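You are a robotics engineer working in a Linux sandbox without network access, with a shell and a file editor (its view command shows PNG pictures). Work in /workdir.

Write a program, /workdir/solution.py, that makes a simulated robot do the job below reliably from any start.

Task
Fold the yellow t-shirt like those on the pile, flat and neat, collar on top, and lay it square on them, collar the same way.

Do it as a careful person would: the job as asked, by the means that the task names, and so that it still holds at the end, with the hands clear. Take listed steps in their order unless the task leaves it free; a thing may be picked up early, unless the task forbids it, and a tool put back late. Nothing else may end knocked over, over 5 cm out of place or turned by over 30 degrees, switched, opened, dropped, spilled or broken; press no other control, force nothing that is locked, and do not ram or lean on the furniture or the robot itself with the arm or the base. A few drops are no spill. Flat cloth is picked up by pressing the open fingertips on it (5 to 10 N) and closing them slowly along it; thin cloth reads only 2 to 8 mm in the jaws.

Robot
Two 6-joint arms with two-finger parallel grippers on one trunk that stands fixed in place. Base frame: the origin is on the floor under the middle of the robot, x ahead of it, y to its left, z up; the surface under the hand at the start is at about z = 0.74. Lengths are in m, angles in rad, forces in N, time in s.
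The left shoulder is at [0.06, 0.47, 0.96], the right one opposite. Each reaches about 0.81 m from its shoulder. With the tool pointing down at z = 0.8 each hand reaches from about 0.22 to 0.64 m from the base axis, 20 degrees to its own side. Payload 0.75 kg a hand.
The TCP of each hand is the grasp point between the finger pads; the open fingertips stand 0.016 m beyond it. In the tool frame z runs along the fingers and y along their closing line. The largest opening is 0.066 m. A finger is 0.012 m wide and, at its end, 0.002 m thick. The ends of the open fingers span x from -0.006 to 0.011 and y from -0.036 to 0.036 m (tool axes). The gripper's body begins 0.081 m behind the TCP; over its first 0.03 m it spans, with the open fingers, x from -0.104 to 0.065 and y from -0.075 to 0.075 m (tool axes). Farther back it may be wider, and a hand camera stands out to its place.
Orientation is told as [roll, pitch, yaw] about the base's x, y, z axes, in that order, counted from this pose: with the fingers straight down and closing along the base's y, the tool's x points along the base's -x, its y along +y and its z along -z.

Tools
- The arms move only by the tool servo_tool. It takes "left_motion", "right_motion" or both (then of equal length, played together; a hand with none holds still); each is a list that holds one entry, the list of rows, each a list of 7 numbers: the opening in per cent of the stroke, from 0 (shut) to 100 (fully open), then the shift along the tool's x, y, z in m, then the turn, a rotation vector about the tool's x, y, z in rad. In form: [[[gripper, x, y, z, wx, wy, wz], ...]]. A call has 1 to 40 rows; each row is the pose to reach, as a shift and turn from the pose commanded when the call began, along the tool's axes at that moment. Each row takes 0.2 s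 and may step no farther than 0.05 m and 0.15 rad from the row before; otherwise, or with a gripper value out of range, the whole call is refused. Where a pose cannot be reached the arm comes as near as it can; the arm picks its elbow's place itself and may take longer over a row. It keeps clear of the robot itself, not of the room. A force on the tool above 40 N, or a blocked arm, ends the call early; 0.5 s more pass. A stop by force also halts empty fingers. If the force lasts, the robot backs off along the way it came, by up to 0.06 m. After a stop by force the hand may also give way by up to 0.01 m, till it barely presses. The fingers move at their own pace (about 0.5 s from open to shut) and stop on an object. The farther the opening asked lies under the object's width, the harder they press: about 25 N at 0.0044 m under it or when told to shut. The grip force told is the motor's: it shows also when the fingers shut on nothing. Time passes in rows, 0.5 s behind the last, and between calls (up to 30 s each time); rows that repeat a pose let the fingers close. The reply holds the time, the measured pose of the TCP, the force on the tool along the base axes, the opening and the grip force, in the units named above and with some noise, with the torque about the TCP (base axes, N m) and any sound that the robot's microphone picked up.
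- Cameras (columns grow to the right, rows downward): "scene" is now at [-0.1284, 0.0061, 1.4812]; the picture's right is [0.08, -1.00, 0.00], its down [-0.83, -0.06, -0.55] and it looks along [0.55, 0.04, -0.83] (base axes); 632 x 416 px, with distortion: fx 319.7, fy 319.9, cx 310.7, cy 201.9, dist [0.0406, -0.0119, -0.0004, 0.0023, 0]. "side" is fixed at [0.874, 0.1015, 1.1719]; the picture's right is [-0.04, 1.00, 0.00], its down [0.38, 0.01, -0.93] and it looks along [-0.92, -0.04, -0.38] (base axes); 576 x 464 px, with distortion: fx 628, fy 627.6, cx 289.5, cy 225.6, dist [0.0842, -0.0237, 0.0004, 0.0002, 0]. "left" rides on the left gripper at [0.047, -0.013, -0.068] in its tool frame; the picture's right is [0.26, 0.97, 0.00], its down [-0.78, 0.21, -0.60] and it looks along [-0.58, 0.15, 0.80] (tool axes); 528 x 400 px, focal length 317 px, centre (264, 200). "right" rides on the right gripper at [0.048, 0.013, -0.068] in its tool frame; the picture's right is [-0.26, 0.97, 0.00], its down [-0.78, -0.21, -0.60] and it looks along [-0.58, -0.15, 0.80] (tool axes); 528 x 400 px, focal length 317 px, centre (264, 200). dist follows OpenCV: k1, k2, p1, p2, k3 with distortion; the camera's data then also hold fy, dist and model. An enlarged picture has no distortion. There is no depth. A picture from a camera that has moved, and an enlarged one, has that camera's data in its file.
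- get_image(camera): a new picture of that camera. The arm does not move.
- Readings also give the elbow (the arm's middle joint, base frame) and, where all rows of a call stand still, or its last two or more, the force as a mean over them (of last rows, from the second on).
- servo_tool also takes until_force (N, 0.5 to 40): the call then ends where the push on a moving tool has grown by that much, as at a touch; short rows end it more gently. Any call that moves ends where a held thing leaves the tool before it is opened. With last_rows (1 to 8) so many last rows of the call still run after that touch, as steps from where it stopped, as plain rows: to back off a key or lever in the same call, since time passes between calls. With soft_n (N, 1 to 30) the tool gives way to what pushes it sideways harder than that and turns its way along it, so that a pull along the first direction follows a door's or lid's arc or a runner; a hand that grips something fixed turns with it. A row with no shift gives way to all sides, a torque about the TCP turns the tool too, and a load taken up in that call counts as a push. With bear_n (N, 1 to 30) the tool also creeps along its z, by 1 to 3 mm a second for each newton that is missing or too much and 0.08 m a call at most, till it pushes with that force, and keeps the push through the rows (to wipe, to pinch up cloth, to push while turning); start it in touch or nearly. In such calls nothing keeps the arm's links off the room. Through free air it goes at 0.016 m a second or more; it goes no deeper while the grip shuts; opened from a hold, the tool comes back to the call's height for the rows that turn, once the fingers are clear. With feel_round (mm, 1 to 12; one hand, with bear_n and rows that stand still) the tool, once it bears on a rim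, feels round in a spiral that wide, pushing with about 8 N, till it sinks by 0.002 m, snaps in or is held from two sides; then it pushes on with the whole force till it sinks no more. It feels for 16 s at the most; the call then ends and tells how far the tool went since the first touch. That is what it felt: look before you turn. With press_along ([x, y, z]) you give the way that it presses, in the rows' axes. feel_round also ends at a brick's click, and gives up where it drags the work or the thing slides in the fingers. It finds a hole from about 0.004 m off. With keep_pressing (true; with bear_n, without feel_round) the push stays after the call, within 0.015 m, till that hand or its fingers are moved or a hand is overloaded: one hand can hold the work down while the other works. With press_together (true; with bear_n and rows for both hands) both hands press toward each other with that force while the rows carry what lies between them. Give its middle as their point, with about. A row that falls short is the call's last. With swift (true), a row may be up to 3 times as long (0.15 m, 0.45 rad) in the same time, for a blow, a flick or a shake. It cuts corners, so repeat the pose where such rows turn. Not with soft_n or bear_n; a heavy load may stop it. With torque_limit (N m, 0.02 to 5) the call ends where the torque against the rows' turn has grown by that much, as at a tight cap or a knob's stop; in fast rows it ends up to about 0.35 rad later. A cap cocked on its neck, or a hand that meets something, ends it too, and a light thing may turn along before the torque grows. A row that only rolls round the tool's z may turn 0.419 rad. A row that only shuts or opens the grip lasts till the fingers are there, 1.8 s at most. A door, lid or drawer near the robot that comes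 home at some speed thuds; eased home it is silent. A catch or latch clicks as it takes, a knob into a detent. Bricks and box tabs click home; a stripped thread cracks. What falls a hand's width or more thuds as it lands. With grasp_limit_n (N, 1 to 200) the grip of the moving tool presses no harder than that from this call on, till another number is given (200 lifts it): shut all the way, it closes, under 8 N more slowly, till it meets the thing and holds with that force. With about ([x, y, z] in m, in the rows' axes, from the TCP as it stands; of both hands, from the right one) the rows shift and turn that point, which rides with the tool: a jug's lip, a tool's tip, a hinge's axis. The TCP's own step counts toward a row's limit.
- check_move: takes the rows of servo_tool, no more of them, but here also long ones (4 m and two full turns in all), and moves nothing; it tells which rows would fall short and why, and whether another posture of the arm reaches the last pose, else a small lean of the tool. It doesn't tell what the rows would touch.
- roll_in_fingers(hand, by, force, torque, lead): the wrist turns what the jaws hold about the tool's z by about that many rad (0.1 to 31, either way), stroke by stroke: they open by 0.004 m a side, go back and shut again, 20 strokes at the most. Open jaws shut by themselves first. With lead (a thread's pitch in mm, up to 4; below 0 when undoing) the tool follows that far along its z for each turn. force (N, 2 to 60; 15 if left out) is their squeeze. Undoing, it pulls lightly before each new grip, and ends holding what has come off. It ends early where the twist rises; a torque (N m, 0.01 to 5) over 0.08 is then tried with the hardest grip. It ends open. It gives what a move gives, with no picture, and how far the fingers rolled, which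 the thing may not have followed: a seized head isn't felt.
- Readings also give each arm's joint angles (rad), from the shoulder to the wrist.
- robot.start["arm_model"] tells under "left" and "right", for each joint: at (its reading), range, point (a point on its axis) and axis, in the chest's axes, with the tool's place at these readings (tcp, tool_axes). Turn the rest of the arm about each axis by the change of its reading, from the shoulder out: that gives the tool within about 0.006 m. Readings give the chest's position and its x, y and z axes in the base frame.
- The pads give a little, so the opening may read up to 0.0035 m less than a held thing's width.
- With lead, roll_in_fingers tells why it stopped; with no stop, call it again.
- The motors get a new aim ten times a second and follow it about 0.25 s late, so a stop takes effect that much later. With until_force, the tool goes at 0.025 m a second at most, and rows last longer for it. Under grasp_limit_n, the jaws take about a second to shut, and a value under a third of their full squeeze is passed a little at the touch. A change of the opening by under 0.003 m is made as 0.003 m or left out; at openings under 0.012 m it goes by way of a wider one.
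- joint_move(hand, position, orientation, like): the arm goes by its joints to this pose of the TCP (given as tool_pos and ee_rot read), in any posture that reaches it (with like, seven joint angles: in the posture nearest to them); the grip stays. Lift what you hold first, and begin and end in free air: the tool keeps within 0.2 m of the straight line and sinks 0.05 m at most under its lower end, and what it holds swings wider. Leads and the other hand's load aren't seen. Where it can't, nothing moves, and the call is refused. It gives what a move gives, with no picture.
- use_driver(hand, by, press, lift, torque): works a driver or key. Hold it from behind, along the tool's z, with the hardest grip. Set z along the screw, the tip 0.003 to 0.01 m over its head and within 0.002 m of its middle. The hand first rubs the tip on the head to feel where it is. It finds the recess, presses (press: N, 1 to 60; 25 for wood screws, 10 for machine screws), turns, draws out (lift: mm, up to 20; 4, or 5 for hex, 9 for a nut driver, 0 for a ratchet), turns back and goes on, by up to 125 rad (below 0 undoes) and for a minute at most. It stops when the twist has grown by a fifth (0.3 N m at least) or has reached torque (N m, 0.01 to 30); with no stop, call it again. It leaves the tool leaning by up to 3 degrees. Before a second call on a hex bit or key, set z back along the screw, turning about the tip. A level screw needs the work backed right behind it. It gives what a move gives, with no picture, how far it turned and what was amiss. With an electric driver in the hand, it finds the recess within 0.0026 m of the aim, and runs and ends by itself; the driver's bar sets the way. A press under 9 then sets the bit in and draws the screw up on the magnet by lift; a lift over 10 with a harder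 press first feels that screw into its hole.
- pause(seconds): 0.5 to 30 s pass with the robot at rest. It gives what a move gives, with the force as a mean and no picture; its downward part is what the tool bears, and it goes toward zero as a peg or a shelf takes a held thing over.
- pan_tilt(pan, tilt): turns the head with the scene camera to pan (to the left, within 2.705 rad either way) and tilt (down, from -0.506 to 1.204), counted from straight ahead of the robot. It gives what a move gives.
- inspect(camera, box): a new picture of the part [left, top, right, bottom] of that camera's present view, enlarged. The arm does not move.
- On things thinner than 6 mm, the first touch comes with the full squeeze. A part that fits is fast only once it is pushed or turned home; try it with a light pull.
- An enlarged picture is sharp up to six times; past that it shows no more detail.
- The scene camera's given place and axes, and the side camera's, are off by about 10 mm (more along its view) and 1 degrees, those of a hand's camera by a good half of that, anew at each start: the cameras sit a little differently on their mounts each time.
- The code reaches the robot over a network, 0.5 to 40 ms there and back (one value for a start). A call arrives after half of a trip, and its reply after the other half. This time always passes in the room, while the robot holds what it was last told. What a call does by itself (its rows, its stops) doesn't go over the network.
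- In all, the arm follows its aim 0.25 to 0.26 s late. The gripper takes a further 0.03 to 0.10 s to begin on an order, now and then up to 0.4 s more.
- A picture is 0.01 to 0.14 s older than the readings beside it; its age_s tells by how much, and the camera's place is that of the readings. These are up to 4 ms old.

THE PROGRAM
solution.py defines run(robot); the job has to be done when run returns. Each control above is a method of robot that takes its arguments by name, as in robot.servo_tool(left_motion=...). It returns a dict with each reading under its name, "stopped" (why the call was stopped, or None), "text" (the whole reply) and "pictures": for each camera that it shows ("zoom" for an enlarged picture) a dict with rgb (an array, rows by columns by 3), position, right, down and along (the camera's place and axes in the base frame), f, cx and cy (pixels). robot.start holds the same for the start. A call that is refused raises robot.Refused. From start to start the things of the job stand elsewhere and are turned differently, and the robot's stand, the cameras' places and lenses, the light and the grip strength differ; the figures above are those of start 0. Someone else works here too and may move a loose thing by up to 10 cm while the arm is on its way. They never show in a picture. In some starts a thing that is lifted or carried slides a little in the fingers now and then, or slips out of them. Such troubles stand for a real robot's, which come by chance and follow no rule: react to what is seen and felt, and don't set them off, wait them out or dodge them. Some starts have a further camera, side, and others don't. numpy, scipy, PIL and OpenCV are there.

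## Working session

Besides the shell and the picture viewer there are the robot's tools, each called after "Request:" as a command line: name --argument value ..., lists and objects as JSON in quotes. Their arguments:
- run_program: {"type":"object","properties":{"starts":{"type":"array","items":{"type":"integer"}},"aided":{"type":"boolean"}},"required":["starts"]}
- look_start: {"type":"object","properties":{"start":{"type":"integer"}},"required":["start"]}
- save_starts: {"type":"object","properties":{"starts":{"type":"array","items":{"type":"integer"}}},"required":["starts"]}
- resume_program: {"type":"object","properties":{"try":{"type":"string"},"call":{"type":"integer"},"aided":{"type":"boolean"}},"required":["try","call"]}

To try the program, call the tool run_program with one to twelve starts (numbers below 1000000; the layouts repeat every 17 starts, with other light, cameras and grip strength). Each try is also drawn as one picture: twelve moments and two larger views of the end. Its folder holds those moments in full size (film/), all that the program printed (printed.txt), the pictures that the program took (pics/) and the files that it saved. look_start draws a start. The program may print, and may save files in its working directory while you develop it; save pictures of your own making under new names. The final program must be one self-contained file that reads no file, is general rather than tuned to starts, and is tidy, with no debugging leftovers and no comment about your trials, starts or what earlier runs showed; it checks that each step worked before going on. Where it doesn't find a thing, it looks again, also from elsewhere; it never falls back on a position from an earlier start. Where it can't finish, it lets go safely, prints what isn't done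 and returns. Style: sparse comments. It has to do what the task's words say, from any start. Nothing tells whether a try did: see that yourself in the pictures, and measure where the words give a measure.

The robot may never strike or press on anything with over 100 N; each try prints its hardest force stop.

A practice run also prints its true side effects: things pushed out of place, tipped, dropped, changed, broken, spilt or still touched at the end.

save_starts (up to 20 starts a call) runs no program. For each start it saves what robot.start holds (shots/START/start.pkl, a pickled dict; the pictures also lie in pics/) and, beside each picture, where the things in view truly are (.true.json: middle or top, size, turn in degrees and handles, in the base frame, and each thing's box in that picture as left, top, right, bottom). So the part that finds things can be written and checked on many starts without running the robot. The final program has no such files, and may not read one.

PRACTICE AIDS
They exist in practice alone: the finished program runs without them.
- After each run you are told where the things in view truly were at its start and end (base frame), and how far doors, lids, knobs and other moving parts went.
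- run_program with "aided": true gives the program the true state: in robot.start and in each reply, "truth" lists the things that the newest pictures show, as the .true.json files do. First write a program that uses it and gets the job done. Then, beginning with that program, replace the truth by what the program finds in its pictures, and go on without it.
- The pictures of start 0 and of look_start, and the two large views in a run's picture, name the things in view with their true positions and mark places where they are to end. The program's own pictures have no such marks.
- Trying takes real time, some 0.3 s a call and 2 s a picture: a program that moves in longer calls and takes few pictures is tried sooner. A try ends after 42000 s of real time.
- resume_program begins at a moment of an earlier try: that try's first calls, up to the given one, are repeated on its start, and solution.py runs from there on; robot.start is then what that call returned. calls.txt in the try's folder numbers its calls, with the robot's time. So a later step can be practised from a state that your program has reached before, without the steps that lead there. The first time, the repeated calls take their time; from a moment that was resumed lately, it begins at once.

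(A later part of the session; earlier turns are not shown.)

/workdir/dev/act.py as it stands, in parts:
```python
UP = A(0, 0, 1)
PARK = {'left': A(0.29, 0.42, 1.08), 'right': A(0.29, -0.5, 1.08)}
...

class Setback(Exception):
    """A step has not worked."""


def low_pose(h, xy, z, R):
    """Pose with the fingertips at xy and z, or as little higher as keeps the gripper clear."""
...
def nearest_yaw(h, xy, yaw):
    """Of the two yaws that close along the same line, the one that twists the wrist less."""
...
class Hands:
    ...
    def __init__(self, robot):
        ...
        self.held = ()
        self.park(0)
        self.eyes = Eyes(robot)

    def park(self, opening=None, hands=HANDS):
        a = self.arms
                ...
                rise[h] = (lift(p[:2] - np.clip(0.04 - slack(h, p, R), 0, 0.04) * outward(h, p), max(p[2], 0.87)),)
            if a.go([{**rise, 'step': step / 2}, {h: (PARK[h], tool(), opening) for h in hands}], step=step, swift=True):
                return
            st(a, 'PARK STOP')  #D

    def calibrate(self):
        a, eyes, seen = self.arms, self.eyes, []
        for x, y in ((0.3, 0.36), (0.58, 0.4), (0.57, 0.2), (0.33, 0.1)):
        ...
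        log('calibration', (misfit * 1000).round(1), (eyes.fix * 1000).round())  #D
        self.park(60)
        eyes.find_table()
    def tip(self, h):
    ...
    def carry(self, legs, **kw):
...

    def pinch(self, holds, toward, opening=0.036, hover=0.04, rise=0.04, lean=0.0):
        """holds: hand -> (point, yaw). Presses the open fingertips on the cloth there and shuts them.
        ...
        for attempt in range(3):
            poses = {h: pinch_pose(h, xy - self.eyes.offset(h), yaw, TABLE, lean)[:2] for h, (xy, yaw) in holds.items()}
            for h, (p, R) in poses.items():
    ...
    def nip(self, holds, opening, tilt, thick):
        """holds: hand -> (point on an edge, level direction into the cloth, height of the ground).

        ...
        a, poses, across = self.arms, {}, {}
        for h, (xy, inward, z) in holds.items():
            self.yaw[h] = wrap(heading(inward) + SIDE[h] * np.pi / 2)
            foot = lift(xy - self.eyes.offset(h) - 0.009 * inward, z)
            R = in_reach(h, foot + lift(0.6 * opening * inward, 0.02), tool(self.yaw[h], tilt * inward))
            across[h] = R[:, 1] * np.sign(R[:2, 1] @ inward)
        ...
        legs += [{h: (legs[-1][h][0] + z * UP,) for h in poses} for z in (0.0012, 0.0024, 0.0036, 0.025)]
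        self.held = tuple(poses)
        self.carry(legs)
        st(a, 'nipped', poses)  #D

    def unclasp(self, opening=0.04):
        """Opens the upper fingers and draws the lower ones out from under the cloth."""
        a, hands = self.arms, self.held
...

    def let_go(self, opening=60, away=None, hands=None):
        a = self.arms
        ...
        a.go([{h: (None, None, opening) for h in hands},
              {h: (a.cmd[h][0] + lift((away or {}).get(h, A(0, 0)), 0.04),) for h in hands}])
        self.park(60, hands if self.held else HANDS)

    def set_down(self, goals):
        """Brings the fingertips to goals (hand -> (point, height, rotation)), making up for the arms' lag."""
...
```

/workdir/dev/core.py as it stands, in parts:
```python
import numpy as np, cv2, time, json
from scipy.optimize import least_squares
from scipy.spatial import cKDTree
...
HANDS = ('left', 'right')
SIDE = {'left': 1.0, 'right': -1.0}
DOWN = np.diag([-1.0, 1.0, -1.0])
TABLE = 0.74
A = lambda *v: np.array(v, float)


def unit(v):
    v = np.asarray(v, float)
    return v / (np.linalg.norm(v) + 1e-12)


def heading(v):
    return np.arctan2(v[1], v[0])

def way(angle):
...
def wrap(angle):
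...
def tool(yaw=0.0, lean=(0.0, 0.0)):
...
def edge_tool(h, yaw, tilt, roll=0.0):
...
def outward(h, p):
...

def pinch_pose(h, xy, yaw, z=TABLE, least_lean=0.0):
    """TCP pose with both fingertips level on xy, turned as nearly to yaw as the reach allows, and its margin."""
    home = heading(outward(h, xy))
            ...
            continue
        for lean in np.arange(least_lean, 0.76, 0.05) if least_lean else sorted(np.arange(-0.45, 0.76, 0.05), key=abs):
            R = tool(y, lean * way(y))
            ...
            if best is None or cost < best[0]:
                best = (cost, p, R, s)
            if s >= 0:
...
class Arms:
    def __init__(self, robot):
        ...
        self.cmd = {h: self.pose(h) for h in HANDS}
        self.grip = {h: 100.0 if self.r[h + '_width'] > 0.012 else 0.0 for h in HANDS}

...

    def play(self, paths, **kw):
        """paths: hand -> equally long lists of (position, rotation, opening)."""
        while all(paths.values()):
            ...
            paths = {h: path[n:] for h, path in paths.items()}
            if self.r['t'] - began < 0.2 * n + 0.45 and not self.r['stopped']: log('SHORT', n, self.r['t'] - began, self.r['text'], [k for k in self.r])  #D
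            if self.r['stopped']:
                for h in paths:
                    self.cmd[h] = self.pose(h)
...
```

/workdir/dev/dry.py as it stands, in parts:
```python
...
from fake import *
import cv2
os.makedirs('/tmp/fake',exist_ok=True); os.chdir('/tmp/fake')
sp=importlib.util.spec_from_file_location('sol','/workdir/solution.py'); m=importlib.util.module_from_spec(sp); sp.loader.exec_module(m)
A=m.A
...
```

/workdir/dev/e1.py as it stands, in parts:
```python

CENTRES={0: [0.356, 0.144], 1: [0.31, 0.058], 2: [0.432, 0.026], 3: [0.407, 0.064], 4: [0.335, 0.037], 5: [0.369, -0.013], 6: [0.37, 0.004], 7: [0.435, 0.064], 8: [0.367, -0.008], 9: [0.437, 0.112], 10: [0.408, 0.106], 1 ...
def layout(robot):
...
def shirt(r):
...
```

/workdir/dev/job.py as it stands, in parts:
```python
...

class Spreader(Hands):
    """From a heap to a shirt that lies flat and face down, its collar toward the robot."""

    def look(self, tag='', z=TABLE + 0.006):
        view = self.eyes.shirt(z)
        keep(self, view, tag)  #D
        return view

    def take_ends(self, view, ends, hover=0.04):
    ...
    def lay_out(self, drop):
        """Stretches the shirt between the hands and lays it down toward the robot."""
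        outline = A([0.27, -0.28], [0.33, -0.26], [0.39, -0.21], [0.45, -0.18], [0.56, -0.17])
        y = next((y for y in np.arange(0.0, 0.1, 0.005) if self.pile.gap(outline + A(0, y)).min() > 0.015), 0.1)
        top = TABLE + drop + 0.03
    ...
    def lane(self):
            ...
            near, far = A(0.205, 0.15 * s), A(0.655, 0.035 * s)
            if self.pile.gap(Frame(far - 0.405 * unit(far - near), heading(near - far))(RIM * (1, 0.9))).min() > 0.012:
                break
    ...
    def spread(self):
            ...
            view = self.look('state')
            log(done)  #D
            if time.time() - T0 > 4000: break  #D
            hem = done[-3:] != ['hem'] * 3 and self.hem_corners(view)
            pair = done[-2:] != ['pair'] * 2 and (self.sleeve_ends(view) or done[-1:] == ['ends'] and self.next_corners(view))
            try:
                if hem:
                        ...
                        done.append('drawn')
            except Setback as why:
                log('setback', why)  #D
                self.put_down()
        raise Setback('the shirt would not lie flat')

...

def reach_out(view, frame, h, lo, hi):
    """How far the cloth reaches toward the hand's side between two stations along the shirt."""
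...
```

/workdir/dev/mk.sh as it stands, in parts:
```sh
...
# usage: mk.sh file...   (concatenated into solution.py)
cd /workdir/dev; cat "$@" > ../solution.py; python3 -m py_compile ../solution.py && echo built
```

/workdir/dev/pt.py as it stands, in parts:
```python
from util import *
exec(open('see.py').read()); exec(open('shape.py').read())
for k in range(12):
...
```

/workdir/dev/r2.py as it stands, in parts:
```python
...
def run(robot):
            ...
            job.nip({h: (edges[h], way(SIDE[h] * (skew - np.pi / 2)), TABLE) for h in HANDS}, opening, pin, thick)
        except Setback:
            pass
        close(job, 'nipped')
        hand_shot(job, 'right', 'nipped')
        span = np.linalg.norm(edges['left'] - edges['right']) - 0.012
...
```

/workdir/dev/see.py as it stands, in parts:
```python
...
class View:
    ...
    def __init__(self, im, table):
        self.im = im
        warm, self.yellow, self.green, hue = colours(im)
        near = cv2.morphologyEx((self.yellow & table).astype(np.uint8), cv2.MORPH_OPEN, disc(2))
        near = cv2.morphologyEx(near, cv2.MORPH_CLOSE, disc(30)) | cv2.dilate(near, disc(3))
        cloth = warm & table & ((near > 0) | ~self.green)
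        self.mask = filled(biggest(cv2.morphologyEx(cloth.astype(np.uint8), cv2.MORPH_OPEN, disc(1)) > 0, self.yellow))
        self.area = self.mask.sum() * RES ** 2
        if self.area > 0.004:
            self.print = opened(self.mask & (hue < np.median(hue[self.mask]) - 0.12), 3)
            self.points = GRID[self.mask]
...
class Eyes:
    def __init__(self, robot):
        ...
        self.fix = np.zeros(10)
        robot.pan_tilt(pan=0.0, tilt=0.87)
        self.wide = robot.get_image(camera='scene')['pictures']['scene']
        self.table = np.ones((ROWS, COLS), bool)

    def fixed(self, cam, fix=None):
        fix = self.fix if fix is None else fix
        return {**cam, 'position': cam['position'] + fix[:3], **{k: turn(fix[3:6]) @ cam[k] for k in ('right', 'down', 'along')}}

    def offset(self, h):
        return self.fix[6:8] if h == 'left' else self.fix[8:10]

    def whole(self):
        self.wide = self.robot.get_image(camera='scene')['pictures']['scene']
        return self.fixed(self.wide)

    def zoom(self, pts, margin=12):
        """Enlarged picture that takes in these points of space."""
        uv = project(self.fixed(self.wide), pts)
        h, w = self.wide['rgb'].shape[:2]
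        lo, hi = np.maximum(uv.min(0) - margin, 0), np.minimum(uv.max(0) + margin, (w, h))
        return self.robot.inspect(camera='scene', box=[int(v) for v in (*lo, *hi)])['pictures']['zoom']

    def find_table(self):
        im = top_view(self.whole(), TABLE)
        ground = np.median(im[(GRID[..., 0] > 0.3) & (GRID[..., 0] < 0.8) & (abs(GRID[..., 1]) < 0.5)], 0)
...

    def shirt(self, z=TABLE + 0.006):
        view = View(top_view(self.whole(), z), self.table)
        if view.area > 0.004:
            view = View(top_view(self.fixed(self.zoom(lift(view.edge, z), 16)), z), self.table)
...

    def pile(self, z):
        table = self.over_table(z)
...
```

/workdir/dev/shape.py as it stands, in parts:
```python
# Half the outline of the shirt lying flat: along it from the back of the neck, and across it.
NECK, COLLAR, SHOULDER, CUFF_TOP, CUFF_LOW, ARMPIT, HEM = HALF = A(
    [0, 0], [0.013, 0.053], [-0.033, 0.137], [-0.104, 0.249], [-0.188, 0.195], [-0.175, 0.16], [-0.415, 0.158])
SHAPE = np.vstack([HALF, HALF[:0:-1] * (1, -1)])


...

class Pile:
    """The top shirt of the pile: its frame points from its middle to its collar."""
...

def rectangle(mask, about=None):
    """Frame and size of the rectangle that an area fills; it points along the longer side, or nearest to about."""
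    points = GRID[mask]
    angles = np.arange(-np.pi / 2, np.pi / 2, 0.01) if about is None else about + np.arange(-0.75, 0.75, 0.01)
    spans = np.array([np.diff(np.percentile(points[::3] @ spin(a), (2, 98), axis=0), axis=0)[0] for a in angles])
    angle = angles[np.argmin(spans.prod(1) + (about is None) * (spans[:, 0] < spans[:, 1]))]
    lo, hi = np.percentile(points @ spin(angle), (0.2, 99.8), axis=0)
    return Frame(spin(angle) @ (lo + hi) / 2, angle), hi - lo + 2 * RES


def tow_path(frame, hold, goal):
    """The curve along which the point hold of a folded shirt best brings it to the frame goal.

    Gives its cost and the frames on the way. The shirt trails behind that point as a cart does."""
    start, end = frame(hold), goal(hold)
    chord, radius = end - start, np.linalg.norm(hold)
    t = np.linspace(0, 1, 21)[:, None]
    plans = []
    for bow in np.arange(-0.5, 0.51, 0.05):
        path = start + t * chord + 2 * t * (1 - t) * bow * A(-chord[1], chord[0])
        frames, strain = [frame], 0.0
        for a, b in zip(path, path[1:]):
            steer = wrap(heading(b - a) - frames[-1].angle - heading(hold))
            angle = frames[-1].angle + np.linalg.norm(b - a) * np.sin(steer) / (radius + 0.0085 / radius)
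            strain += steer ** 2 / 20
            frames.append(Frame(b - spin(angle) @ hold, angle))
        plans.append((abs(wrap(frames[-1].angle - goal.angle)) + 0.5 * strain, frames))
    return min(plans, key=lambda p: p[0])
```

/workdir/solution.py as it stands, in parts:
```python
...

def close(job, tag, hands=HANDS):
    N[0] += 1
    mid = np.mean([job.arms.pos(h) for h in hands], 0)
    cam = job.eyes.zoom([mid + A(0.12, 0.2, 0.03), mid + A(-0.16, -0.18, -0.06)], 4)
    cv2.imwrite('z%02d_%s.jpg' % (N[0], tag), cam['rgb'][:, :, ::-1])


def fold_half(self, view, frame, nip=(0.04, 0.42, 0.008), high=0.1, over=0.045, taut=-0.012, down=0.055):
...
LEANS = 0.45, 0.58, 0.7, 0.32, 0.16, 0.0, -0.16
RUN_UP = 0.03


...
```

View /workdir/dev/s.png

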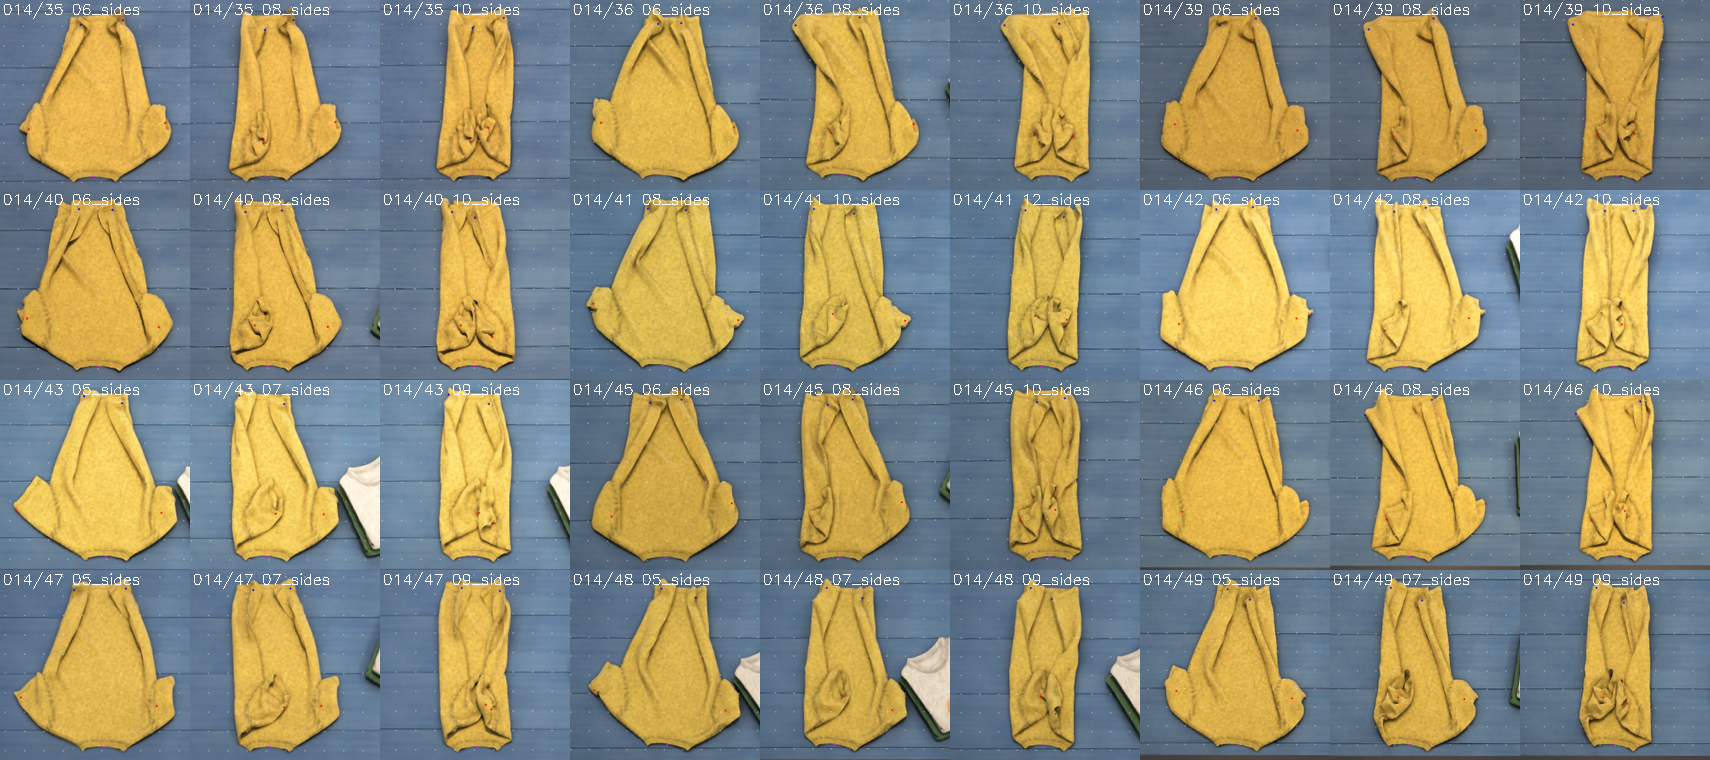

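```bash
cd /workdir/dev; cp job.py job_018.py; cp push.py push_019.py; cp act.py act_019.py; cp shape.py shape_019.py; cp see.py see_019.py; cp core.py core_019.py
python3 - <<'E'
import re
# ---- core
s=open('core.py').read()
s=s.replace("import numpy as np, cv2, time, json\n","import cv2\nimport numpy as np\n")
s=s.replace("""TABLE = 0.74
A = lambda *v: np.array(v, float)
""","""TABLE = 0.74
PILE_TOP = TABLE + 0.042


class Setback(Exception):
    \"\"\"A step has not worked.\"\"\"


def A(*v):
    return np.array(v, float)
""")
s=s.replace("""            if self.r['t'] - began < 0.2 * n + 0.45 and not self.r['stopped']: log('SHORT', n, self.r['t'] - began, self.r['text'], [k for k in self.r])  #D
            if self.r['stopped']:
""","""            if self.r['t'] - began < 0.2 * n + 0.4 and not self.r['stopped']: log('SHORT', n, self.r['t'] - began, self.r['text'], [k for k in self.r])  #D
            if self.r['stopped'] or self.r['t'] - began < 0.2 * n + 0.4:
""")
s=s.replace("def pinch_pose(h, xy, yaw, z=TABLE, least_lean=0.0):","def pinch_pose(h, xy, yaw, z=TABLE):")
s=s.replace("np.arange(least_lean, 0.76, 0.05) if least_lean else sorted(","sorted(")
s=s.replace("turned as nearly to yaw as the reach allows, and its margin.","turned as nearly to yaw as the reach allows.")
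s=s.replace("best = (cost, p, R, s)","best = (cost, p, R)")
s=s.replace("self.grip = {h: 100.0 if self.r[h + '_width'] > 0.012 else 0.0 for h in HANDS}","self.grip = {h: 100.0 for h in HANDS}")
s=s.replace("""    def play(self, paths, **kw):
""","""    def astray(self, h):
        p, R = self.pose(h)
        return np.linalg.norm(p - self.cmd[h][0]) > 0.015 or Rot.from_matrix(R.T @ self.cmd[h][1]).magnitude() > 0.08

    def play(self, paths, **kw):
""")
open('core.py','w').write(s)
s=open('e1.py').read()
s=s.replace("CENTRES=","import time, json\nCENTRES=",1)
s+='''
def close(job, tag, hands=HANDS):
    N[0] += 1
    mid = np.mean([job.arms.pos(h) for h in hands], 0)
    cam = job.eyes.zoom([mid + A(0.12, 0.2, 0.03), mid + A(-0.16, -0.18, -0.06)], 4)
    cv2.imwrite('z%02d_%s.jpg' % (N[0], tag), cam['rgb'][:, :, ::-1])
'''
open('e1.py','w').write(s)

# ---- see
s=open('see.py').read()
s=s.replace("""        robot.pan_tilt(pan=0.0, tilt=0.87)
        self.wide = robot.get_image(camera='scene')['pictures']['scene']
        self.table = np.ones((ROWS, COLS), bool)
""","""        self.table = np.ones((ROWS, COLS), bool)
        self.left_edge = Y_LEFT
        self.face(0.0)

    def face(self, pan):
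        self.robot.pan_tilt(pan=pan, tilt=0.87)
        self.wide = self.robot.get_image(camera='scene')['pictures']['scene']

    def seek(self, find, name):
        \"\"\"What find() sees, from straight ahead or else with the head turned to either side.\"\"\"
        thing = find()
        for pan in (-0.45, 0.45, 0.0):
            if thing.found:
                break
            self.face(pan)
            thing = find()
            if thing.found and pan:
                self.face(0.0)
        if not thing.found:
            raise Setback('the %s is not in sight' % name)
        return thing
""")
s=s.replace("""        if self.area > 0.004:
            self.print""","""        self.found = self.area > 0.004
        if self.found:
            self.print""")
s=s.replace("""    def shirt(self, z=TABLE + 0.006):
        view = View(top_view(self.whole(), z), self.table)
        if view.area > 0.004:""","""    def shirt(self, z):
        view = View(top_view(self.whole(), z), self.table)
        if view.found:""")
a=s.index("    def pile(self, z):")
s=s[:a]+'''    def pile(self, glance=False):
        """The pile in a new, enlarged picture, or at a glance in the last one."""
        z = PILE_TOP - 0.007
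        table = self.over_table(z)
        pile = Pile(top_view(self.fixed(self.wide) if glance else self.whole(), z), table)
        if pile.found and not glance:
            closer = Pile(top_view(self.fixed(self.zoom(lift(pile.frame(BOX * pile.size), z), 16)), z), table)
            pile = closer if closer.found else pile
        return pile

    def has_moved(self, frame):
        """Whether the pile has left this frame since the last picture."""
        before = top_view(self.fixed(self.wide), PILE_TOP)[..., 0]
        now = top_view(self.whole(), PILE_TOP)[..., 0]
        gap = gap_to(frame, GRID)
        light = 0.7 * np.median(before[gap < 0])
        return opened((now > light) & ~near_to(before > light, 3) & (gap < 0.1), 2).sum() > 150
'''
s=s.replace("        self.im = im\n","        self.im = im  #D\n")
s=s.replace("warm, self.yellow, self.green, hue = colours(im)","warm, self.yellow, green, hue = colours(im)").replace("~self.green","~green")
open('see.py','w').write(s)

# ---- shape
s=open('shape.py').read()
s=s[:s.index("class Pile:")]
s=s.replace("""NECK, COLLAR, SHOULDER, CUFF_TOP, CUFF_LOW, ARMPIT, HEM = HALF = A(
    [0, 0], [0.013, 0.053], [-0.033, 0.137], [-0.104, 0.249], [-0.188, 0.195], [-0.175, 0.16], [-0.415, 0.158])
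SHAPE = np.vstack([HALF, HALF[:0:-1] * (1, -1)])
""","""HALF = A([0, 0], [0.013, 0.053], [-0.033, 0.137], [-0.104, 0.249], [-0.188, 0.195], [-0.175, 0.16], [-0.415, 0.158])
CUFF, HEM = HALF[3], HALF[6]
SHAPE = np.vstack([HALF, HALF[:0:-1] * (1, -1)])
FOLDED = A(0.229, 0.189)
BOX = A([0.5, 0.5], [-0.5, 0.5], [-0.5, -0.5], [0.5, -0.5])
""")
s+='''def rectangle(mask, about=None):
    """Frame and size of the rectangle that an area fills; it points along the longer side, or nearest to about."""
    points = GRID[mask]
    angles = np.arange(-np.pi / 2, np.pi / 2, 0.01) if about is None else about + np.arange(-0.75, 0.75, 0.01)
    spans = np.array([np.diff(np.percentile(points[::3] @ spin(a), (2, 98), axis=0), axis=0)[0] for a in angles])
    angle = angles[np.argmin(spans.prod(1) + (about is None) * (spans[:, 0] < spans[:, 1]))]
    lo, hi = np.percentile(points @ spin(angle), (0.2, 99.8), axis=0)
    return Frame(spin(angle) @ (lo + hi) / 2, angle), hi - lo + 2 * RES


def gap_to(frame, xy):
    """How far points lie outside the pile with this frame; inside it is below zero."""
    out = abs(frame.local(xy)) - FOLDED / 2
    return np.linalg.norm(np.maximum(out, 0), axis=-1) + np.minimum(out.max(-1), 0)


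def reach_out(view, frame, side, station, band=0.01):
    """How far the cloth reaches to one side (1 or -1) of the frame's axis at a station along it."""
    u, v = frame.local(view.edge).T
    return (side * v)[abs(u - station) < band].max(initial=0)


class Pile:
    """The top shirt of the pile: its frame points from its middle to its collar."""

    def __init__(self, im, table):
        warm = colours(im)[0]
        red = im[..., 0]
        pale = table & ~warm & (im.min(2) > 0.62 * im.max(2)) & (red > 0.6 * np.percentile(red[table & ~warm], 99.5))
        pale = biggest(opened(pale, 4))
        self.found = pale.sum() * RES ** 2 > 0.012
        if self.found:
            mask = hull(biggest(opened(table & ~warm & (red > 0.7 * np.median(red[pale])), 1), pale))
            self.frame, self.size = rectangle(mask)
            picture = self.frame.local(GRID[warm & mask])
            self.found = len(picture) > 100 and (abs(self.size - FOLDED) < 0.035).all()
            log('   pile size', self.size.round(3), len(picture))  #D
        if self.found and picture[:, 0].mean() > 0:
            self.frame = Frame(self.frame.origin, self.frame.angle + np.pi)


class Bundle:
    """The folded shirt: its frame points from its middle to its collar, roughly toward the angle about."""

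    def __init__(self, view, about):
        self.mask = biggest(view.mask & hull(biggest(opened(view.yellow & view.mask, 2))))
        self.edge = outline(self.mask)
        self.frame, self.size = rectangle(self.mask, about)
        self.picture = self.frame.local(GRID[view.print & self.mask])

    def flaw(self):
        stations = np.arange(0.015 - self.size[0] / 2, self.size[0] / 2 - 0.03, 0.01)
        sides = [[reach_out(self, self.frame, s, u, 0.005) for u in stations] for s in (1, -1)]
        fill = self.mask.sum() * RES ** 2 / self.size.prod()
        log('   bundle', self.frame.origin.round(3), round(np.degrees(self.frame.angle)), self.size.round(3), 'fill', round(fill, 3), 'out', [round(max(s) - np.median(s), 3) for s in sides], 'print', len(self.picture), self.picture.mean(0).round(3) if len(self.picture) else '')  #D
        if (abs(self.size - FOLDED) > 0.023).any():
            return 'the folded shirt is not the size of the others'
        if fill < 0.85 or max(max(side) - np.median(side) for side in sides) > 0.014:
            return 'the folded shirt is not square'
        if len(self.picture) < 300 or abs(self.picture[:, 1].mean()) > 0.022:
            return 'the front does not show in the middle'
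'''
open('shape.py','w').write(s)

# ---- act
s=open('act.py').read()
s=s.replace('''class Setback(Exception):
    """A step has not worked."""


''','')
s=s.replace("""            if a.go([{**rise, 'step': step / 2}, {h: (PARK[h], tool(), opening) for h in hands}], step=step, swift=True):
                return
            st(a, 'PARK STOP')  #D
""","""            if a.go([{**rise, 'step': step / 2}, {h: (PARK[h], tool(), opening) for h in hands}], step=step, swift=True):
                if not any(a.astray(h) for h in hands):
                    return
            st(a, 'PARK STOP')  #D
            a.cmd.update({h: a.pose(h) for h in hands if a.astray(h)})
""")
s=s.replace("def park(self, opening=None, hands=HANDS):","def park(self, hands=HANDS, opening=60):")
s=s.replace("self.park(0)","self.park(opening=0)").replace("self.park(60, hands if","self.park(hands if").replace("self.park(60)","self.park()")
s=s.replace("hover=0.04, rise=0.04, lean=0.0):","hover=0.04, rise=0.04, ground=TABLE):")
s=s.replace("yaw, TABLE, lean)[:2] for h","yaw, ground) for h")
s=s.replace("""        \"\"\"holds: hand -> (point on an edge, level direction into the cloth, height of the ground).""","""        \"\"\"holds: hand -> (point on an edge, level direction into the cloth). Gives the thinner hold.""")
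s=s.replace("for h, (xy, inward, z) in holds.items():","for h, (xy, inward) in holds.items():").replace("0.009 * inward, z)","0.009 * inward, TABLE)")
s=s.replace("""            self.yaw[h] = wrap(heading(inward) + SIDE[h] * np.pi / 2)
            foot""","""            foot""").replace("tool(self.yaw[h], tilt * inward))","tool(heading(inward) + SIDE[h] * np.pi / 2, tilt * inward))")
s=s.replace("""        self.held = tuple(poses)
        self.carry(legs)
        st(a, 'nipped', poses)  #D
""","""        self.carry(legs)
        self.held = tuple(poses)
        st(a, 'nipped', poses)  #D
        return min(a.r[h + '_width'] for h in poses)
""")
a=s.index("    def unclasp"); b=s.index("    def let_go")
s=s[:a]+'''    def unclasp(self):
        """Opens the upper fingers and draws the lower ones out from under the cloth."""
        a, self.held = self.arms, ()
        wide, clear = {}, {}
        for h in HANDS:
            p, R = a.cmd[h]
            wide[h] = (p + 0.016 * R[:, 1] * np.sign(R[2, 1]), None, 55)
            clear[h] = (wide[h][0] - 0.05 * lift(unit(R[:2, 2]), 0) + 0.008 * UP,)
        a.go([{**wide, 'rows': 3}, {**clear, 'rows': 3}, {h: (clear[h][0] + 0.04 * UP,) for h in HANDS}])
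        self.park()

    def unnip(self):
        """Opens both hands and lifts them outward off the cloth."""
        a, self.held = self.arms, ()
        legs = [{h: (a.cmd[h][0] + A(-0.3 * out, SIDE[h] * out, up), None, 45) for h in HANDS} for out, up in ((0, 0.008), (0.024, 0.025), (0.034, 0.08))]
        a.go([{**leg, 'rows': rows} for leg, rows in zip(legs, (3, 2, 1))])
        self.park()

'''+s[b:]
open('act.py','w').write(s)
E
cat > push.py <<'E'


RUN_UP = 0.03


def as_complex(xy):
    return np.asarray(xy)[..., 0] + 1j * np.asarray(xy)[..., 1]


def as_xy(z):
    return np.stack([np.real(z), np.imag(z)], -1)


class Pushes:
    """Ways to slide the pile with two fingertips on one of its sides; places and directions are complex numbers."""

    def __init__(self, leans, keep_off=()):
        self.leans = np.array(leans)
        self.keep_off = as_complex(np.reshape(keep_off, (-1, 2)))
        kinds = np.meshgrid(range(4), np.arange(0.015, 0.56, 0.015), np.arange(-3, 3.1, 0.5), np.arange(-0.55, 0.56, 0.11))
        side, length, bend, slip = (v.reshape(-1, 1) for v in kinds)
        self.normal, half = 1j ** side, FOLDED[side % 2] / 2
        aside = -0.012 * bend - half * slip
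        self.twist = np.exp(1j * length * bend * np.linspace(0, 1, 7))
        steps = np.c_[0 * length, self.twist[:, 1:] + self.twist[:, :-1]] * length / 12
        self.shift = self.normal * (1 + 1j * slip) * np.cumsum(steps, 1)
        self.touch = 0.004 - half + 1j * aside.clip(-0.042, 0.042)
        strain = (0.0007 * bend ** 2 + 0.03 * slip ** 2) * np.sqrt(length) + 0.4 * np.maximum(abs(aside) - 0.05, 0)
        self.cost = (0.008 + 0.02 * length + strain)[:, 0]

    def tracks(self, place, facing):
        """For each push from this pose: the pile's places and facings, the fingertips' places and the ways they face."""
        places, facings = place + facing * self.shift, facing * self.twist
        normals = facings * self.normal
        tips = places + normals * self.touch
        return places, facings, np.c_[tips[:, 0] - RUN_UP * normals[:, 0], tips], np.c_[normals[:, 0], normals]

    def lean(self, h, tips, normals):
        """The best lean of the fingers at each of these places, or nan where the hand cannot be."""
        lean, tips, normals = self.leans, tips[..., None], normals[..., None]
        wrist = abs(tips - 0.216 * np.sin(lean) * normals - (0.06 + 0.47j * SIDE[h]))
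        rear = tips.real - (0.097 * np.sin(lean) + 0.075 * np.cos(lean)) * normals.real - 0.06 * abs(normals.imag)
        fine = (wrist > 0.19) & (wrist < 0.586 - 0.03 * np.maximum(lean - 0.4, 0)) & (rear > 0.19)
        return np.where(fine.any(-1), lean[fine.argmax(-1)], np.nan)

    def costs(self, place, facing):
        places, facings, tips, normals = self.tracks(place, facing)
        corners = places[..., None] + facings[..., None] * as_complex(BOX * FOLDED)
        room = np.minimum(corners.real - 0.19, 0.7 - abs(corners.imag)).min(-1)
        for point in self.keep_off:
            local = (point - places) / facings
            room = np.minimum(room, np.maximum(abs(local.real) - FOLDED[0] / 2, abs(local.imag) - FOLDED[1] / 2) - 0.012)
        blocked = np.maximum(np.minimum(room[:, 0], 0) - room.min(1), 0)
        able = {h: np.isfinite(self.lean(h, tips, normals)).all(1) for h in HANDS}
        return self.cost + 3 * blocked + ~(able['left'] | able['right']), able['right']

    def first(self, frame, goal):
        """The first of the one or two pushes that best bring the pile to the goal: its hand and its stations."""
        aim = np.exp(1j * goal.angle)

        def miss(place, facing):
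            return np.c_[as_xy(place) - goal.origin, 0.11 * np.angle(facing / aim)]

        start = as_complex(frame.origin), np.exp(1j * frame.angle)
        places, facings, tips, normals = self.tracks(*start)
        cost, by_right = self.costs(*start)
        left = miss(places[:, -1], facings[:, -1])
        rest = np.minimum((left ** 2).sum(1) / 0.04, 0.03 + 0.2 * np.linalg.norm(left * (2, 1, 1), axis=1))
        facing = aim / self.twist[:, -1:]
        place = as_complex(goal.origin) - facing * self.shift[:, -1:]
        second = self.costs(place, facing)[0]
        usable = second < 0.05
        if usable.sum() > 8:
            gap, j = cKDTree(miss(place[usable, 0], facing[usable, 0])).query(left, 8, distance_upper_bound=0.05)
            rest = np.minimum(rest, (gap ** 2 / 0.04 + np.r_[second[usable], 0][j]).min(1))
        i = np.argmin(cost + rest)
        if cost[i] > 1:
            raise Setback('no hand can push the pile')
        h = 'right' if by_right[i] else 'left'
        self.last = places[i, -1], facings[i, -1]  #D
        log('   push', h, 'side', np.angle(self.normal[i, 0], True), 'aside', self.touch[i, 0].imag.round(3), 'slip', np.angle(self.shift[i, 1] / self.normal[i, 0]).round(2), 'to', places[i, -1].round(3), np.angle(facings[i, -1], True).round(), 'cost', cost[i].round(3), rest[i].round(3), self.lean(h, tips[i], normals[i]))  #D
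        return h, as_xy(tips[i]), np.unwrap(np.angle(normals[i])), self.lean(h, tips[i], normals[i])
E
python3 - <<'E'
s=open('/workdir/dev/job_018.py').read()
s=s[s.index("class Spreader"):s.index("def reach_out")]
s=s.replace("""        view = self.eyes.shirt(z)
        keep(self, view, tag)  #D
        return view
""","""        view = self.eyes.seek(lambda: self.eyes.shirt(z), 'yellow shirt')
        keep(self, view, sys._getframe(1).f_code.co_name)  #D
        return view

    def find_pile(self):
        self.pile = self.eyes.seek(self.eyes.pile, 'pile').frame
        return self.pile
""").replace("def look(self, tag='', z=TABLE + 0.006):","def look(self, z=TABLE + 0.006):")
for t in ('turned','state','laid','drawn'): s=s.replace("self.look('%s')"%t,"self.look()")
s=s.replace("self.pile.gap(outline + A(0, y))","gap_to(self.pile, rim + A(0, y))").replace("outline = A([0.27","rim = A([0.27")
s=s.replace("self.pile.gap(Frame(","gap_to(self.pile, Frame(").replace(".min() > 0.012:",".min() > 0.008:").replace(".min() > 0.015), 0.1)",".min() > 0.011), 0.1)")
s=s.replace("CUFF_TOP","CUFF")
s=s.replace("""            log(done)  #D
            if time.time() - T0 > 4000: break  #D
""","""            log(done)  #D
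            if time.time() - T0 > GUARD: break  #D
            pile = self.eyes.pile(glance=True)
            self.pile = pile.frame if pile.found else self.pile
""")
s=s.replace("""            except Setback as why:
                log('setback', why)  #D
                self.put_down()
""","""            except Setback:
                log('setback', sys.exc_info()[1])  #D
                self.put_down()
""")
s='\n\n'+s+'''class Folder(Spreader):
    """From the flat shirt to a folded one, its fold toward the robot."""

    HALF_WIDTH = 0.087

    def arch(self, h, goal, height, drift=0.0):
        start = self.tip(h)
        self.carry([{h: self.place(h, start + t * (goal - start) + t ** 0.7 * drift, TABLE + 0.02 + up * height)}
                    for t, up in ((0.2, 0.75), (0.5, 1.0), (0.8, 0.7), (1.0, 0.2))], step=0.035)

    def turn_in(self, h, frame, to):
        """Lays what the hand holds on the shirt, this far from its middle line."""
        u, v = frame.local(self.tip(h))
        goal = frame(A(u + 0.003, -SIDE[h] * to))
        self.arch(h, goal, min(0.045, 0.5 * abs(abs(v) - to)))
        self.set_down({h: (goal, TABLE + 0.012, None)})
        self.let_go(40, hands=(h,))

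    def take_side(self, h, view, frame, xy):
        """Pinches the cloth just inside its side at xy; gives the place held, along the shirt and out from its middle."""
        yaw = pinch_yaw(h, view.hold(h, xy), frame.angle)
        self.pinch({h: (view.hold(h, xy, 0.01, yaw, 0.015), yaw)}, frame(frame.local(xy) * (0.95, 0)), opening=0.03, rise=0.01)
        return frame.local(self.tip(h)) * (1, -SIDE[h])

    def fold_flap(self, h, view, frame):
        """Takes the sleeve on the hand's side and folds that side in, drawing the side seam taut."""
        s, station, pull = -SIDE[h], -0.13, 0.015
        u, v = self.take_side(h, view, frame, frame(A(station, s * reach_out(view, frame, s, station))))
        to = 2 * self.HALF_WIDTH - v + 0.04
        self.arch(h, frame(A(u, s * to)), 0.25 * (v - to) + 0.016, pull * way(frame.angle))
        edge = reach_out(self.look(), frame, s, -0.062, 0.023)
        log('   flap from', round(u, 3), round(v, 3), 'at', frame.local(self.tip(h)).round(3), 'edge', round(edge, 3))  #D
        to = s * frame.local(self.tip(h))[1] - np.clip(2 * (edge + 0.003 - self.HALF_WIDTH), -0.008, 0.05)
        self.set_down({h: (frame(A(u + pull, s * to)), TABLE + 0.018, None)})
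        self.let_go(45, frame(A(0, -0.01 * s)) - frame.origin)

    def fold_sides(self, frame):
        for h in HANDS:
            self.turn_in(h, frame, 0.045)
        view = self.look()
        neck = Match(view, SHOULDERS, frame).frame.origin
        frame = Frame(neck, heading(neck - frame(A(-0.4, 0))))
        log('refit', frame.origin.round(3), round(np.degrees(frame.angle), 1))  #D
        self.profile(view, frame)  #D
        for h in HANDS:
            self.fold_flap(h, view, frame)
            view = self.look()
            self.profile(view, frame)  #D
        for _ in range(3):
            v = frame.local(view.edge)[:, 1]
            if abs(v).max() < self.HALF_WIDTH + 0.017:
                break
            h = 'right' if v[abs(v).argmax()] > 0 else 'left'
            log('tuck', h, frame.local(view.edge[abs(v).argmax()]).round(3))  #D
            out = self.take_side(h, view, frame, view.edge[abs(v).argmax()])[1]
            self.turn_in(h, frame, 2 * self.HALF_WIDTH - out - 0.005)
            view = self.look()
            self.profile(view, frame)  #D
        widths = [sum(reach_out(view, frame, s, u, 0.025) for s in (1, -1)) for u in np.arange(-0.025, -0.4, -0.05)]
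        self.require(0.135 < min(widths) and max(widths) < 0.205, 'the sides are not folded evenly')
        return view, frame

    def profile(self, view, frame):  #D
        for h in HANDS: log('   profile', h, [int(1000 * reach_out(view, frame, -SIDE[h], k, 0.025)) for k in np.arange(-0.025, -0.42, -0.05)])  #D

    def take_shoulders(self, view, frame):
        """Nips both edges of the strip below the collar; gives the points taken and how far the collar stands beyond them."""
        for attempt in range(3):
            u, v = frame.local(view.edge).T
            collar = u[abs(v) < 0.075].max()
            station = min(collar - 0.055, frame.local(A(0.275, frame.origin[1]))[0])
            edges = {h: frame(A(station, -SIDE[h] * reach_out(view, frame, -SIDE[h], station))) for h in HANDS}
            thinner = self.nip({h: (edges[h], way(frame.angle + SIDE[h] * np.pi / 2)) for h in HANDS}, 0.04 + 0.004 * attempt, 0.42, 0.008)
            close(self, 'nipped')  #D
            if thinner > (0.0025 if attempt < 2 else 0.001):
                return edges, collar - station
            self.unnip()
            view = self.look()
        raise Setback('the shoulders were not caught')

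    def fold_half(self, view, frame):
        """Rolls the shoulders over in a low arc, which keeps the sleeves inside, and lays them on the hem."""
        edges, collar = self.take_shoulders(view, frame)
        start, span = (edges['left'] + edges['right']) / 2, np.linalg.norm(edges['left'] - edges['right']) - 0.012
        yaw = wrap(frame.angle + np.pi)

        def leg(xy, z, rolled, ease=0.0):
            half = (span - ease) / 2 * way(yaw + np.pi / 2)
            return {'spin': 0.25, **{h: self.place(h, xy + SIDE[h] * half, TABLE + z, edge_tool(
                h, yaw + 0.15 * rolled * SIDE[h], 0.9 + 0.1 * rolled, 2.75 * rolled * SIDE[h])) for h in HANDS}}

        rise = (0.02, 0.055, 0.12, 0.012), (0.08, 0.09, 0.4), (0.17, 0.1, 0.65)
        self.carry([leg(start + x * way(yaw), *rest) for x, *rest in rise], step=0.04, swift=True)
        close(self, 'raised')  #D
        u, v = frame.local(self.look().edge).T
        end = u < u.min() + 0.04
        hem = np.median(u[end & (abs(v - v[end].mean()) < 0.05)]) if np.ptp(v[end]) > 0.08 else u.min()
        corners = v[u < hem + 0.05]
        goal = frame(A(hem - 0.045 + collar, (corners.min() + corners.max()) / 4))
        log('hem end', round(hem, 3), 'goal', goal.round(3), 'from', start.round(3), 'span', round(span, 3))  #D
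        fall = (0.75, 0.085, 0.87), (0.97, 0.055, 1.0)
        self.carry([leg(start + t * (goal - start), *rest) for t, *rest in fall] + [{**leg(goal, 0.026, 1.0), 'step': 0.025}], step=0.035, swift=True)
        st(self.arms, 'landed')  #D
        close(self, 'landed')  #D
        self.unclasp()

    def bundle(self, about, ground):
        bundle = Bundle(self.look(ground + 0.017), about)
        bundle.flaw()  #D
        return bundle

    def require(self, fine, flaw):
        """Starts the job afresh over a flaw, or notes it when no try is left."""
        if not fine:
            log('FLAW', flaw)  #D
            if self.tries_left:
                raise Setback(flaw)
            self.flaws.add(flaw)


class Job(Folder):
    """The folded shirt keeps its shape only between two hands, and only one reaches the pile.

    So the pile is slid up to the shirt, takes it on, and is slid back to its place."""

    def __init__(self, robot):
        super().__init__(robot)
        self.pile = self.home = None
        self.tries_left = 0
        self.flaws = set()

    def push(self, h, tips, turns, leans):
        """Runs the open fingertips along these stations, just above the table; gives whether the pile was still there."""
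        a = self.arms
        yaws = turns + nearest_yaw(h, tips[4], turns[4]) - turns[4]
        tools = [tool(yaw, lean * way(to)) for yaw, lean, to in zip(yaws, leans, turns)]
        path = [lift(xy - self.eyes.offset(h), TABLE + 0.011) - 0.016 * R[:, 2] for xy, R in zip(tips, tools)]
        self.carry({h: (path[0] + 0.13 * UP, tools[0], 100)}, step=0.1, swift=True)
        if self.eyes.has_moved(self.pile):
            log('PILE MOVED')  #D
            self.park((h,))
            return False
        lag = 0.004
        for part in ([0], [1, 2, 3], [5, 7]) if np.linalg.norm(tips[-1] - tips[1]) > 0.1 else ([0], [1, 7]):
            if not a.go([{h: (path[k] - lag * UP, tools[k]), 'step': 0.025 if k else 0.04} for k in part]):
                st(a, 'PUSH STOP')  #D
                break
            st(a, 'pushing', (h,))  #D
            log('   tips z', (a.pos(h) + 0.016 * a.pose(h)[1][:, 2])[2].round(4))  #D
            lag = np.clip(self.lag(h)[2], -0.006, 0.004) if part[0] else 0.003 * way(turns[0]) @ outward(h, tips[0])
        close(self, 'pushed', (h,))  #D
        a.go([{h: (a.cmd[h][0] + lift(-back * way(turns[-1]), up),)} for back, up in ((0.018, 0.004), (0.024, 0.1))])
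        self.park((h,))
        self.pile = Frame(self.pile.origin, self.pile.angle + turns[-1] - turns[0])
        return True

    def slide_pile(self, find, goal, pushes, square):
        """Pushes the pile, which find() locates, until it lies at the goal."""
        for _ in range(10):
            self.pile = find()
            log('pile at', self.pile.origin.round(3), round(np.degrees(self.pile.angle)), 'goal', goal.origin.round(3), round(np.degrees(goal.angle)))  #D
            if np.linalg.norm(self.pile.origin - goal.origin) < 0.022 and abs(wrap(self.pile.angle - goal.angle)) < square:
                return True
            before = self.pile
            if self.push(*pushes.first(self.pile, goal)):
                self.home = self.home or before
        return False

    def fetch_pile(self, bundle):
        frame = bundle.frame
        place = frame(A(-(bundle.size[0] + FOLDED[0]) / 2 - 0.036, 0))
        dock = Frame(np.maximum(place, (0.322 + 0.09 * abs(np.sin(frame.angle)), -1)), frame.angle)
        rim = frame(traced(BOX * bundle.size, 0.035)[0])
        if not self.slide_pile(self.find_pile, dock, Pushes(ANY_LEAN, rim[rim[:, 0] < frame.origin[0]]), 0.14):
            raise Setback('the pile would not slide up to the shirt')

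    def take_fold(self, about):
        """Nips both corners of the fold; gives the bundle and the points held in its frame."""
        for attempt in range(3):
            bundle = self.bundle(about, TABLE)
            inward = {h: way(bundle.frame.angle - SIDE[h] * np.pi / 4) for h in HANDS}
            corners = {h: bundle.edge[np.argsort(bundle.edge @ inward[h])[:8]].mean(0) for h in HANDS}
            thinner = self.nip({h: (corners[h], inward[h]) for h in HANDS}, 0.048 + 0.003 * attempt, 0.55, 0.012)
            close(self, 'corners')  #D
            if thinner > 0.003:
                return bundle, {h: bundle.frame.local(corners[h] + 0.012 * inward[h]) for h in HANDS}
            self.unnip()
        raise Setback('the fold was not caught')

    def draw_onto_pile(self, about):
        """Lifts the fold so high that the rest of the shirt only brushes over the pile, and lays it down square."""
        bundle, holds = self.take_fold(about)
        pile = self.eyes.pile()
        log('pile seen', pile.found and self.pile.local(pile.frame.origin).round(3))  #D
        if pile.found and np.linalg.norm(pile.frame.origin - self.pile.origin) > 0.02:
            self.pile = pile.frame
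        start, shift = bundle.frame, self.pile(A(0.014, 0)) - bundle.frame.origin

        def poses(t, z):
            frame = Frame(start.origin + t * shift, start.angle + min(1, 1.5 * t) * wrap(self.pile.angle - start.angle))
            return {h: (frame(holds[h]), PILE_TOP + z, edge_tool(h, frame.angle + SIDE[h] * (np.pi / 4 - 0.2 * t), 0.55 - 0.3 * t)) for h in HANDS}

        arc = (0.02, 0.02), (0.1, 0.065), (0.3, 0.1), (0.5, 0.12), (0.72, 0.12), (0.87, 0.08), (0.97, 0.04)
        arc = [(t, 0.04 + (z - 0.04) * V('high') if z > 0.04 else z) for t, z in arc]  #D
        for part in arc[:2], arc[2:]:
            self.carry([{h: self.place(h, *pose) for h, pose in poses(t, z).items()} for t, z in part], step=0.025)
            st(self.arms, 'towing')  #D
        self.set_down(poses(1.0, 0.022))
        close(self, 'there')  #D
        self.unnip()

    def stack(self, about):
        bundle = self.bundle(about, TABLE)
        shot(self, 'folded')  #D
        self.require(not bundle.flaw(), bundle.flaw())
        self.fetch_pile(bundle)
        self.draw_onto_pile(bundle.frame.angle)
        bundle = self.bundle(self.pile.angle, PILE_TOP)
        shot(self, 'stacked')  #D
        self.require(not bundle.flaw(), bundle.flaw())
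        corners = self.pile.local(bundle.frame(BOX * bundle.size))
        log('on pile', self.pile.local(bundle.frame.origin).round(3), round(np.degrees(wrap(bundle.frame.angle - self.pile.angle))), 'corners', (corners - BOX * FOLDED).round(3).tolist())  #D
        self.require(abs(corners - BOX * FOLDED).max() < 0.023, 'the shirt does not lie square on the pile')
        return bundle

    def return_pile(self, bundle):
        under = Frame(bundle.frame.local(self.pile.origin), self.pile.angle - bundle.frame.angle)

        def find():
            top = self.bundle(self.pile.angle, PILE_TOP).frame
            return Frame(top(under.origin), top.angle + under.angle)

        if self.home and not self.slide_pile(find, self.home, Pushes(FORWARD_LEAN), 0.2):
            self.flaws.add('the pile is not quite back in its place')
        shot(self, 'home')  #D

    def clear_up(self):
        """Lifts the shirt clear of the pile, if it lies on it, and puts the pile back."""
        view = self.look(PILE_TOP)
        for _ in range(3):
            gap = gap_to(self.pile, view.points)
            if (gap < -0.01).sum() < 300 or self.eyes.pile().found:
                break
            firm = (view.depth[view.mask] > 0.015) & reaches('left', view.points)
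            on_top = firm & (gap < -0.03)
            i = np.argmax(view.points[:, 1] - 9 * ~on_top) if on_top.any() else np.argmax(gap - 9 * ~firm)
            self.pinch({'left': (view.points[i], 0.0)}, view.centre, hover=0.06, ground=PILE_TOP if on_top.any() else TABLE)
            self.carry([{'left': (lift(xy, z),)} for xy, z in ((view.points[i], 1.2), (A(0.45, 0.33), 1.2), (A(0.5, 0.36), 0.8))], step=0.06, swift=True)
            self.let_go()
            view = self.look(PILE_TOP)
        if not self.slide_pile(self.find_pile, self.home, Pushes(ANY_LEAN, view.edge[::25]), 0.2):
            raise Setback('the pile would not slide back')
        self.home = None

    def do(self, tries=4):
        tries = V('tries')  #D
        self.calibrate()
        self.find_pile()
        log('pile', self.pile.origin, np.degrees(self.pile.angle))  #D
        for self.tries_left in reversed(range(tries)):
            try:
                view, frame = self.fold_sides(self.spread())
                self.fold_half(view, frame)
                bundle = self.stack(wrap(frame.angle + np.pi))
                break
            except Setback as why:
                log('FAILED', why)  #D
                print('Setback:', why)
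                self.put_down()
                if self.home:
                    self.clear_up()
                if not self.tries_left:
                    raise
        self.return_pile(bundle)


GUARD = 4500  #D
def V(name): return {'tries': 1, 'high': (0.5, 0.75, 1.0)[VARIANT % 3]}[name]  #D


def run(robot):
    global VARIANT; VARIANT = layout(robot) if shirt(robot.start) else 2  #D
    job = Job(robot)
    try:
        job.do()
    except (Setback, robot.Refused) as why:
        job.put_down()
        print('Not done: the shirt is not folded on the pile in its place;', why)
        return
    print('Not quite done: ' + '; '.join(sorted(job.flaws)) if job.flaws else 'Done: the folded shirt lies on the pile.')
'''
open('/workdir/dev/job.py','w').write(s)
s=open('/workdir/dev/push.py').read()
s=s.replace("RUN_UP = 0.03\n","RUN_UP = 0.036\nFORWARD_LEAN = 0.33, 0.45, 0.58, 0.7\nANY_LEAN = FORWARD_LEAN + (0.16, 0.0, -0.16)\n")
open('/workdir/dev/push.py','w').write(s)
s=open('/workdir/dev/act.py').read()
s=s.replace("def let_go(self, opening=60, away=None, hands=None):","def let_go(self, opening=60, away=(0, 0), hands=None):").replace("lift((away or {}).get(h, A(0, 0)), 0.04)","lift(away, 0.04)")
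open('/workdir/dev/act.py','w').write(s)
E
cat > fin.sh <<'E'
#!/bin/bash
cd /workdir/dev; cat core.py see.py shape.py act.py push.py job.py | grep -v '#D$' | python3 -c "
import sys,re
s=sys.stdin.read()
s=re.sub(r'\n{4,}','\n\n\n',s); s=re.sub(r'\n\n\n(    )',r'\n\n\1',s)
open('../solution.py','w').write(s)"; python3 -m py_compile ../solution.py && echo built; python3 -m pyflakes ../solution.py 2>/dev/null
E
chmod +x fin.sh; ./fin.sh; wc ../solution.py; ./mk.sh core.py e1.py see.py shape.py act.py push.py job.py; grep -n "self.pile\b\|self.pile\." job.py | head -40
```

```text
built
 1284  7791 60821 ../solution.py
built
12:        self.pile = self.eyes.seek(self.eyes.pile, 'pile').frame
13:        return self.pile
38:        y = next((y for y in np.arange(0.0, 0.1, 0.005) if gap_to(self.pile, rim + A(0, y)).min() > 0.011), 0.1)
61:            if gap_to(self.pile, Frame(far - 0.405 * unit(far - near), heading(near - far))(RIM * (1, 0.9))).min() > 0.008:
144:            self.pile = pile.frame if pile.found else self.pile
312:        self.pile = self.home = None
323:        if self.eyes.has_moved(self.pile):
338:        self.pile = Frame(self.pile.origin, self.pile.angle + turns[-1] - turns[0])
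344:            self.pile = find()
345:            log('pile at', self.pile.origin.round(3), round(np.degrees(self.pile.angle)), 'goal', goal.origin.round(3), round(np.degrees(goal.angle)))  #D
346:            if np.linalg.norm(self.pile.origin - goal.origin) < 0.022 and abs(wrap(self.pile.angle - goal.angle)) < square:
348:            before = self.pile
349:            if self.push(*pushes.first(self.pile, goal)):
378:        log('pile seen', pile.found and self.pile.local(pile.frame.origin).round(3))  #D
379:        if pile.found and np.linalg.norm(pile.frame.origin - self.pile.origin) > 0.02:
380:            self.pile = pile.frame
381:        start, shift = bundle.frame, self.pile(A(0.014, 0)) - bundle.frame.origin
384:            frame = Frame(start.origin + t * shift, start.angle + min(1, 1.5 * t) * wrap(self.pile.angle - start.angle))
402:        bundle = self.bundle(self.pile.angle, PILE_TOP)
405:        corners = self.pile.local(bundle.frame(BOX * bundle.size))
406:        log('on pile', self.pile.local(bundle.frame.origin).round(3), round(np.degrees(wrap(bundle.frame.angle - self.pile.angle))), 'corners', (corners - BOX * FOLDED).round(3).tolist())  #D
411:        under = Frame(bundle.frame.local(self.pile.origin), self.pile.angle - bundle.frame.angle)
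414:            top = self.bundle(self.pile.angle, PILE_TOP).frame
425:            gap = gap_to(self.pile, view.points)
443:        log('pile', self.pile.origin, np.degrees(self.pile.angle))  #D
```

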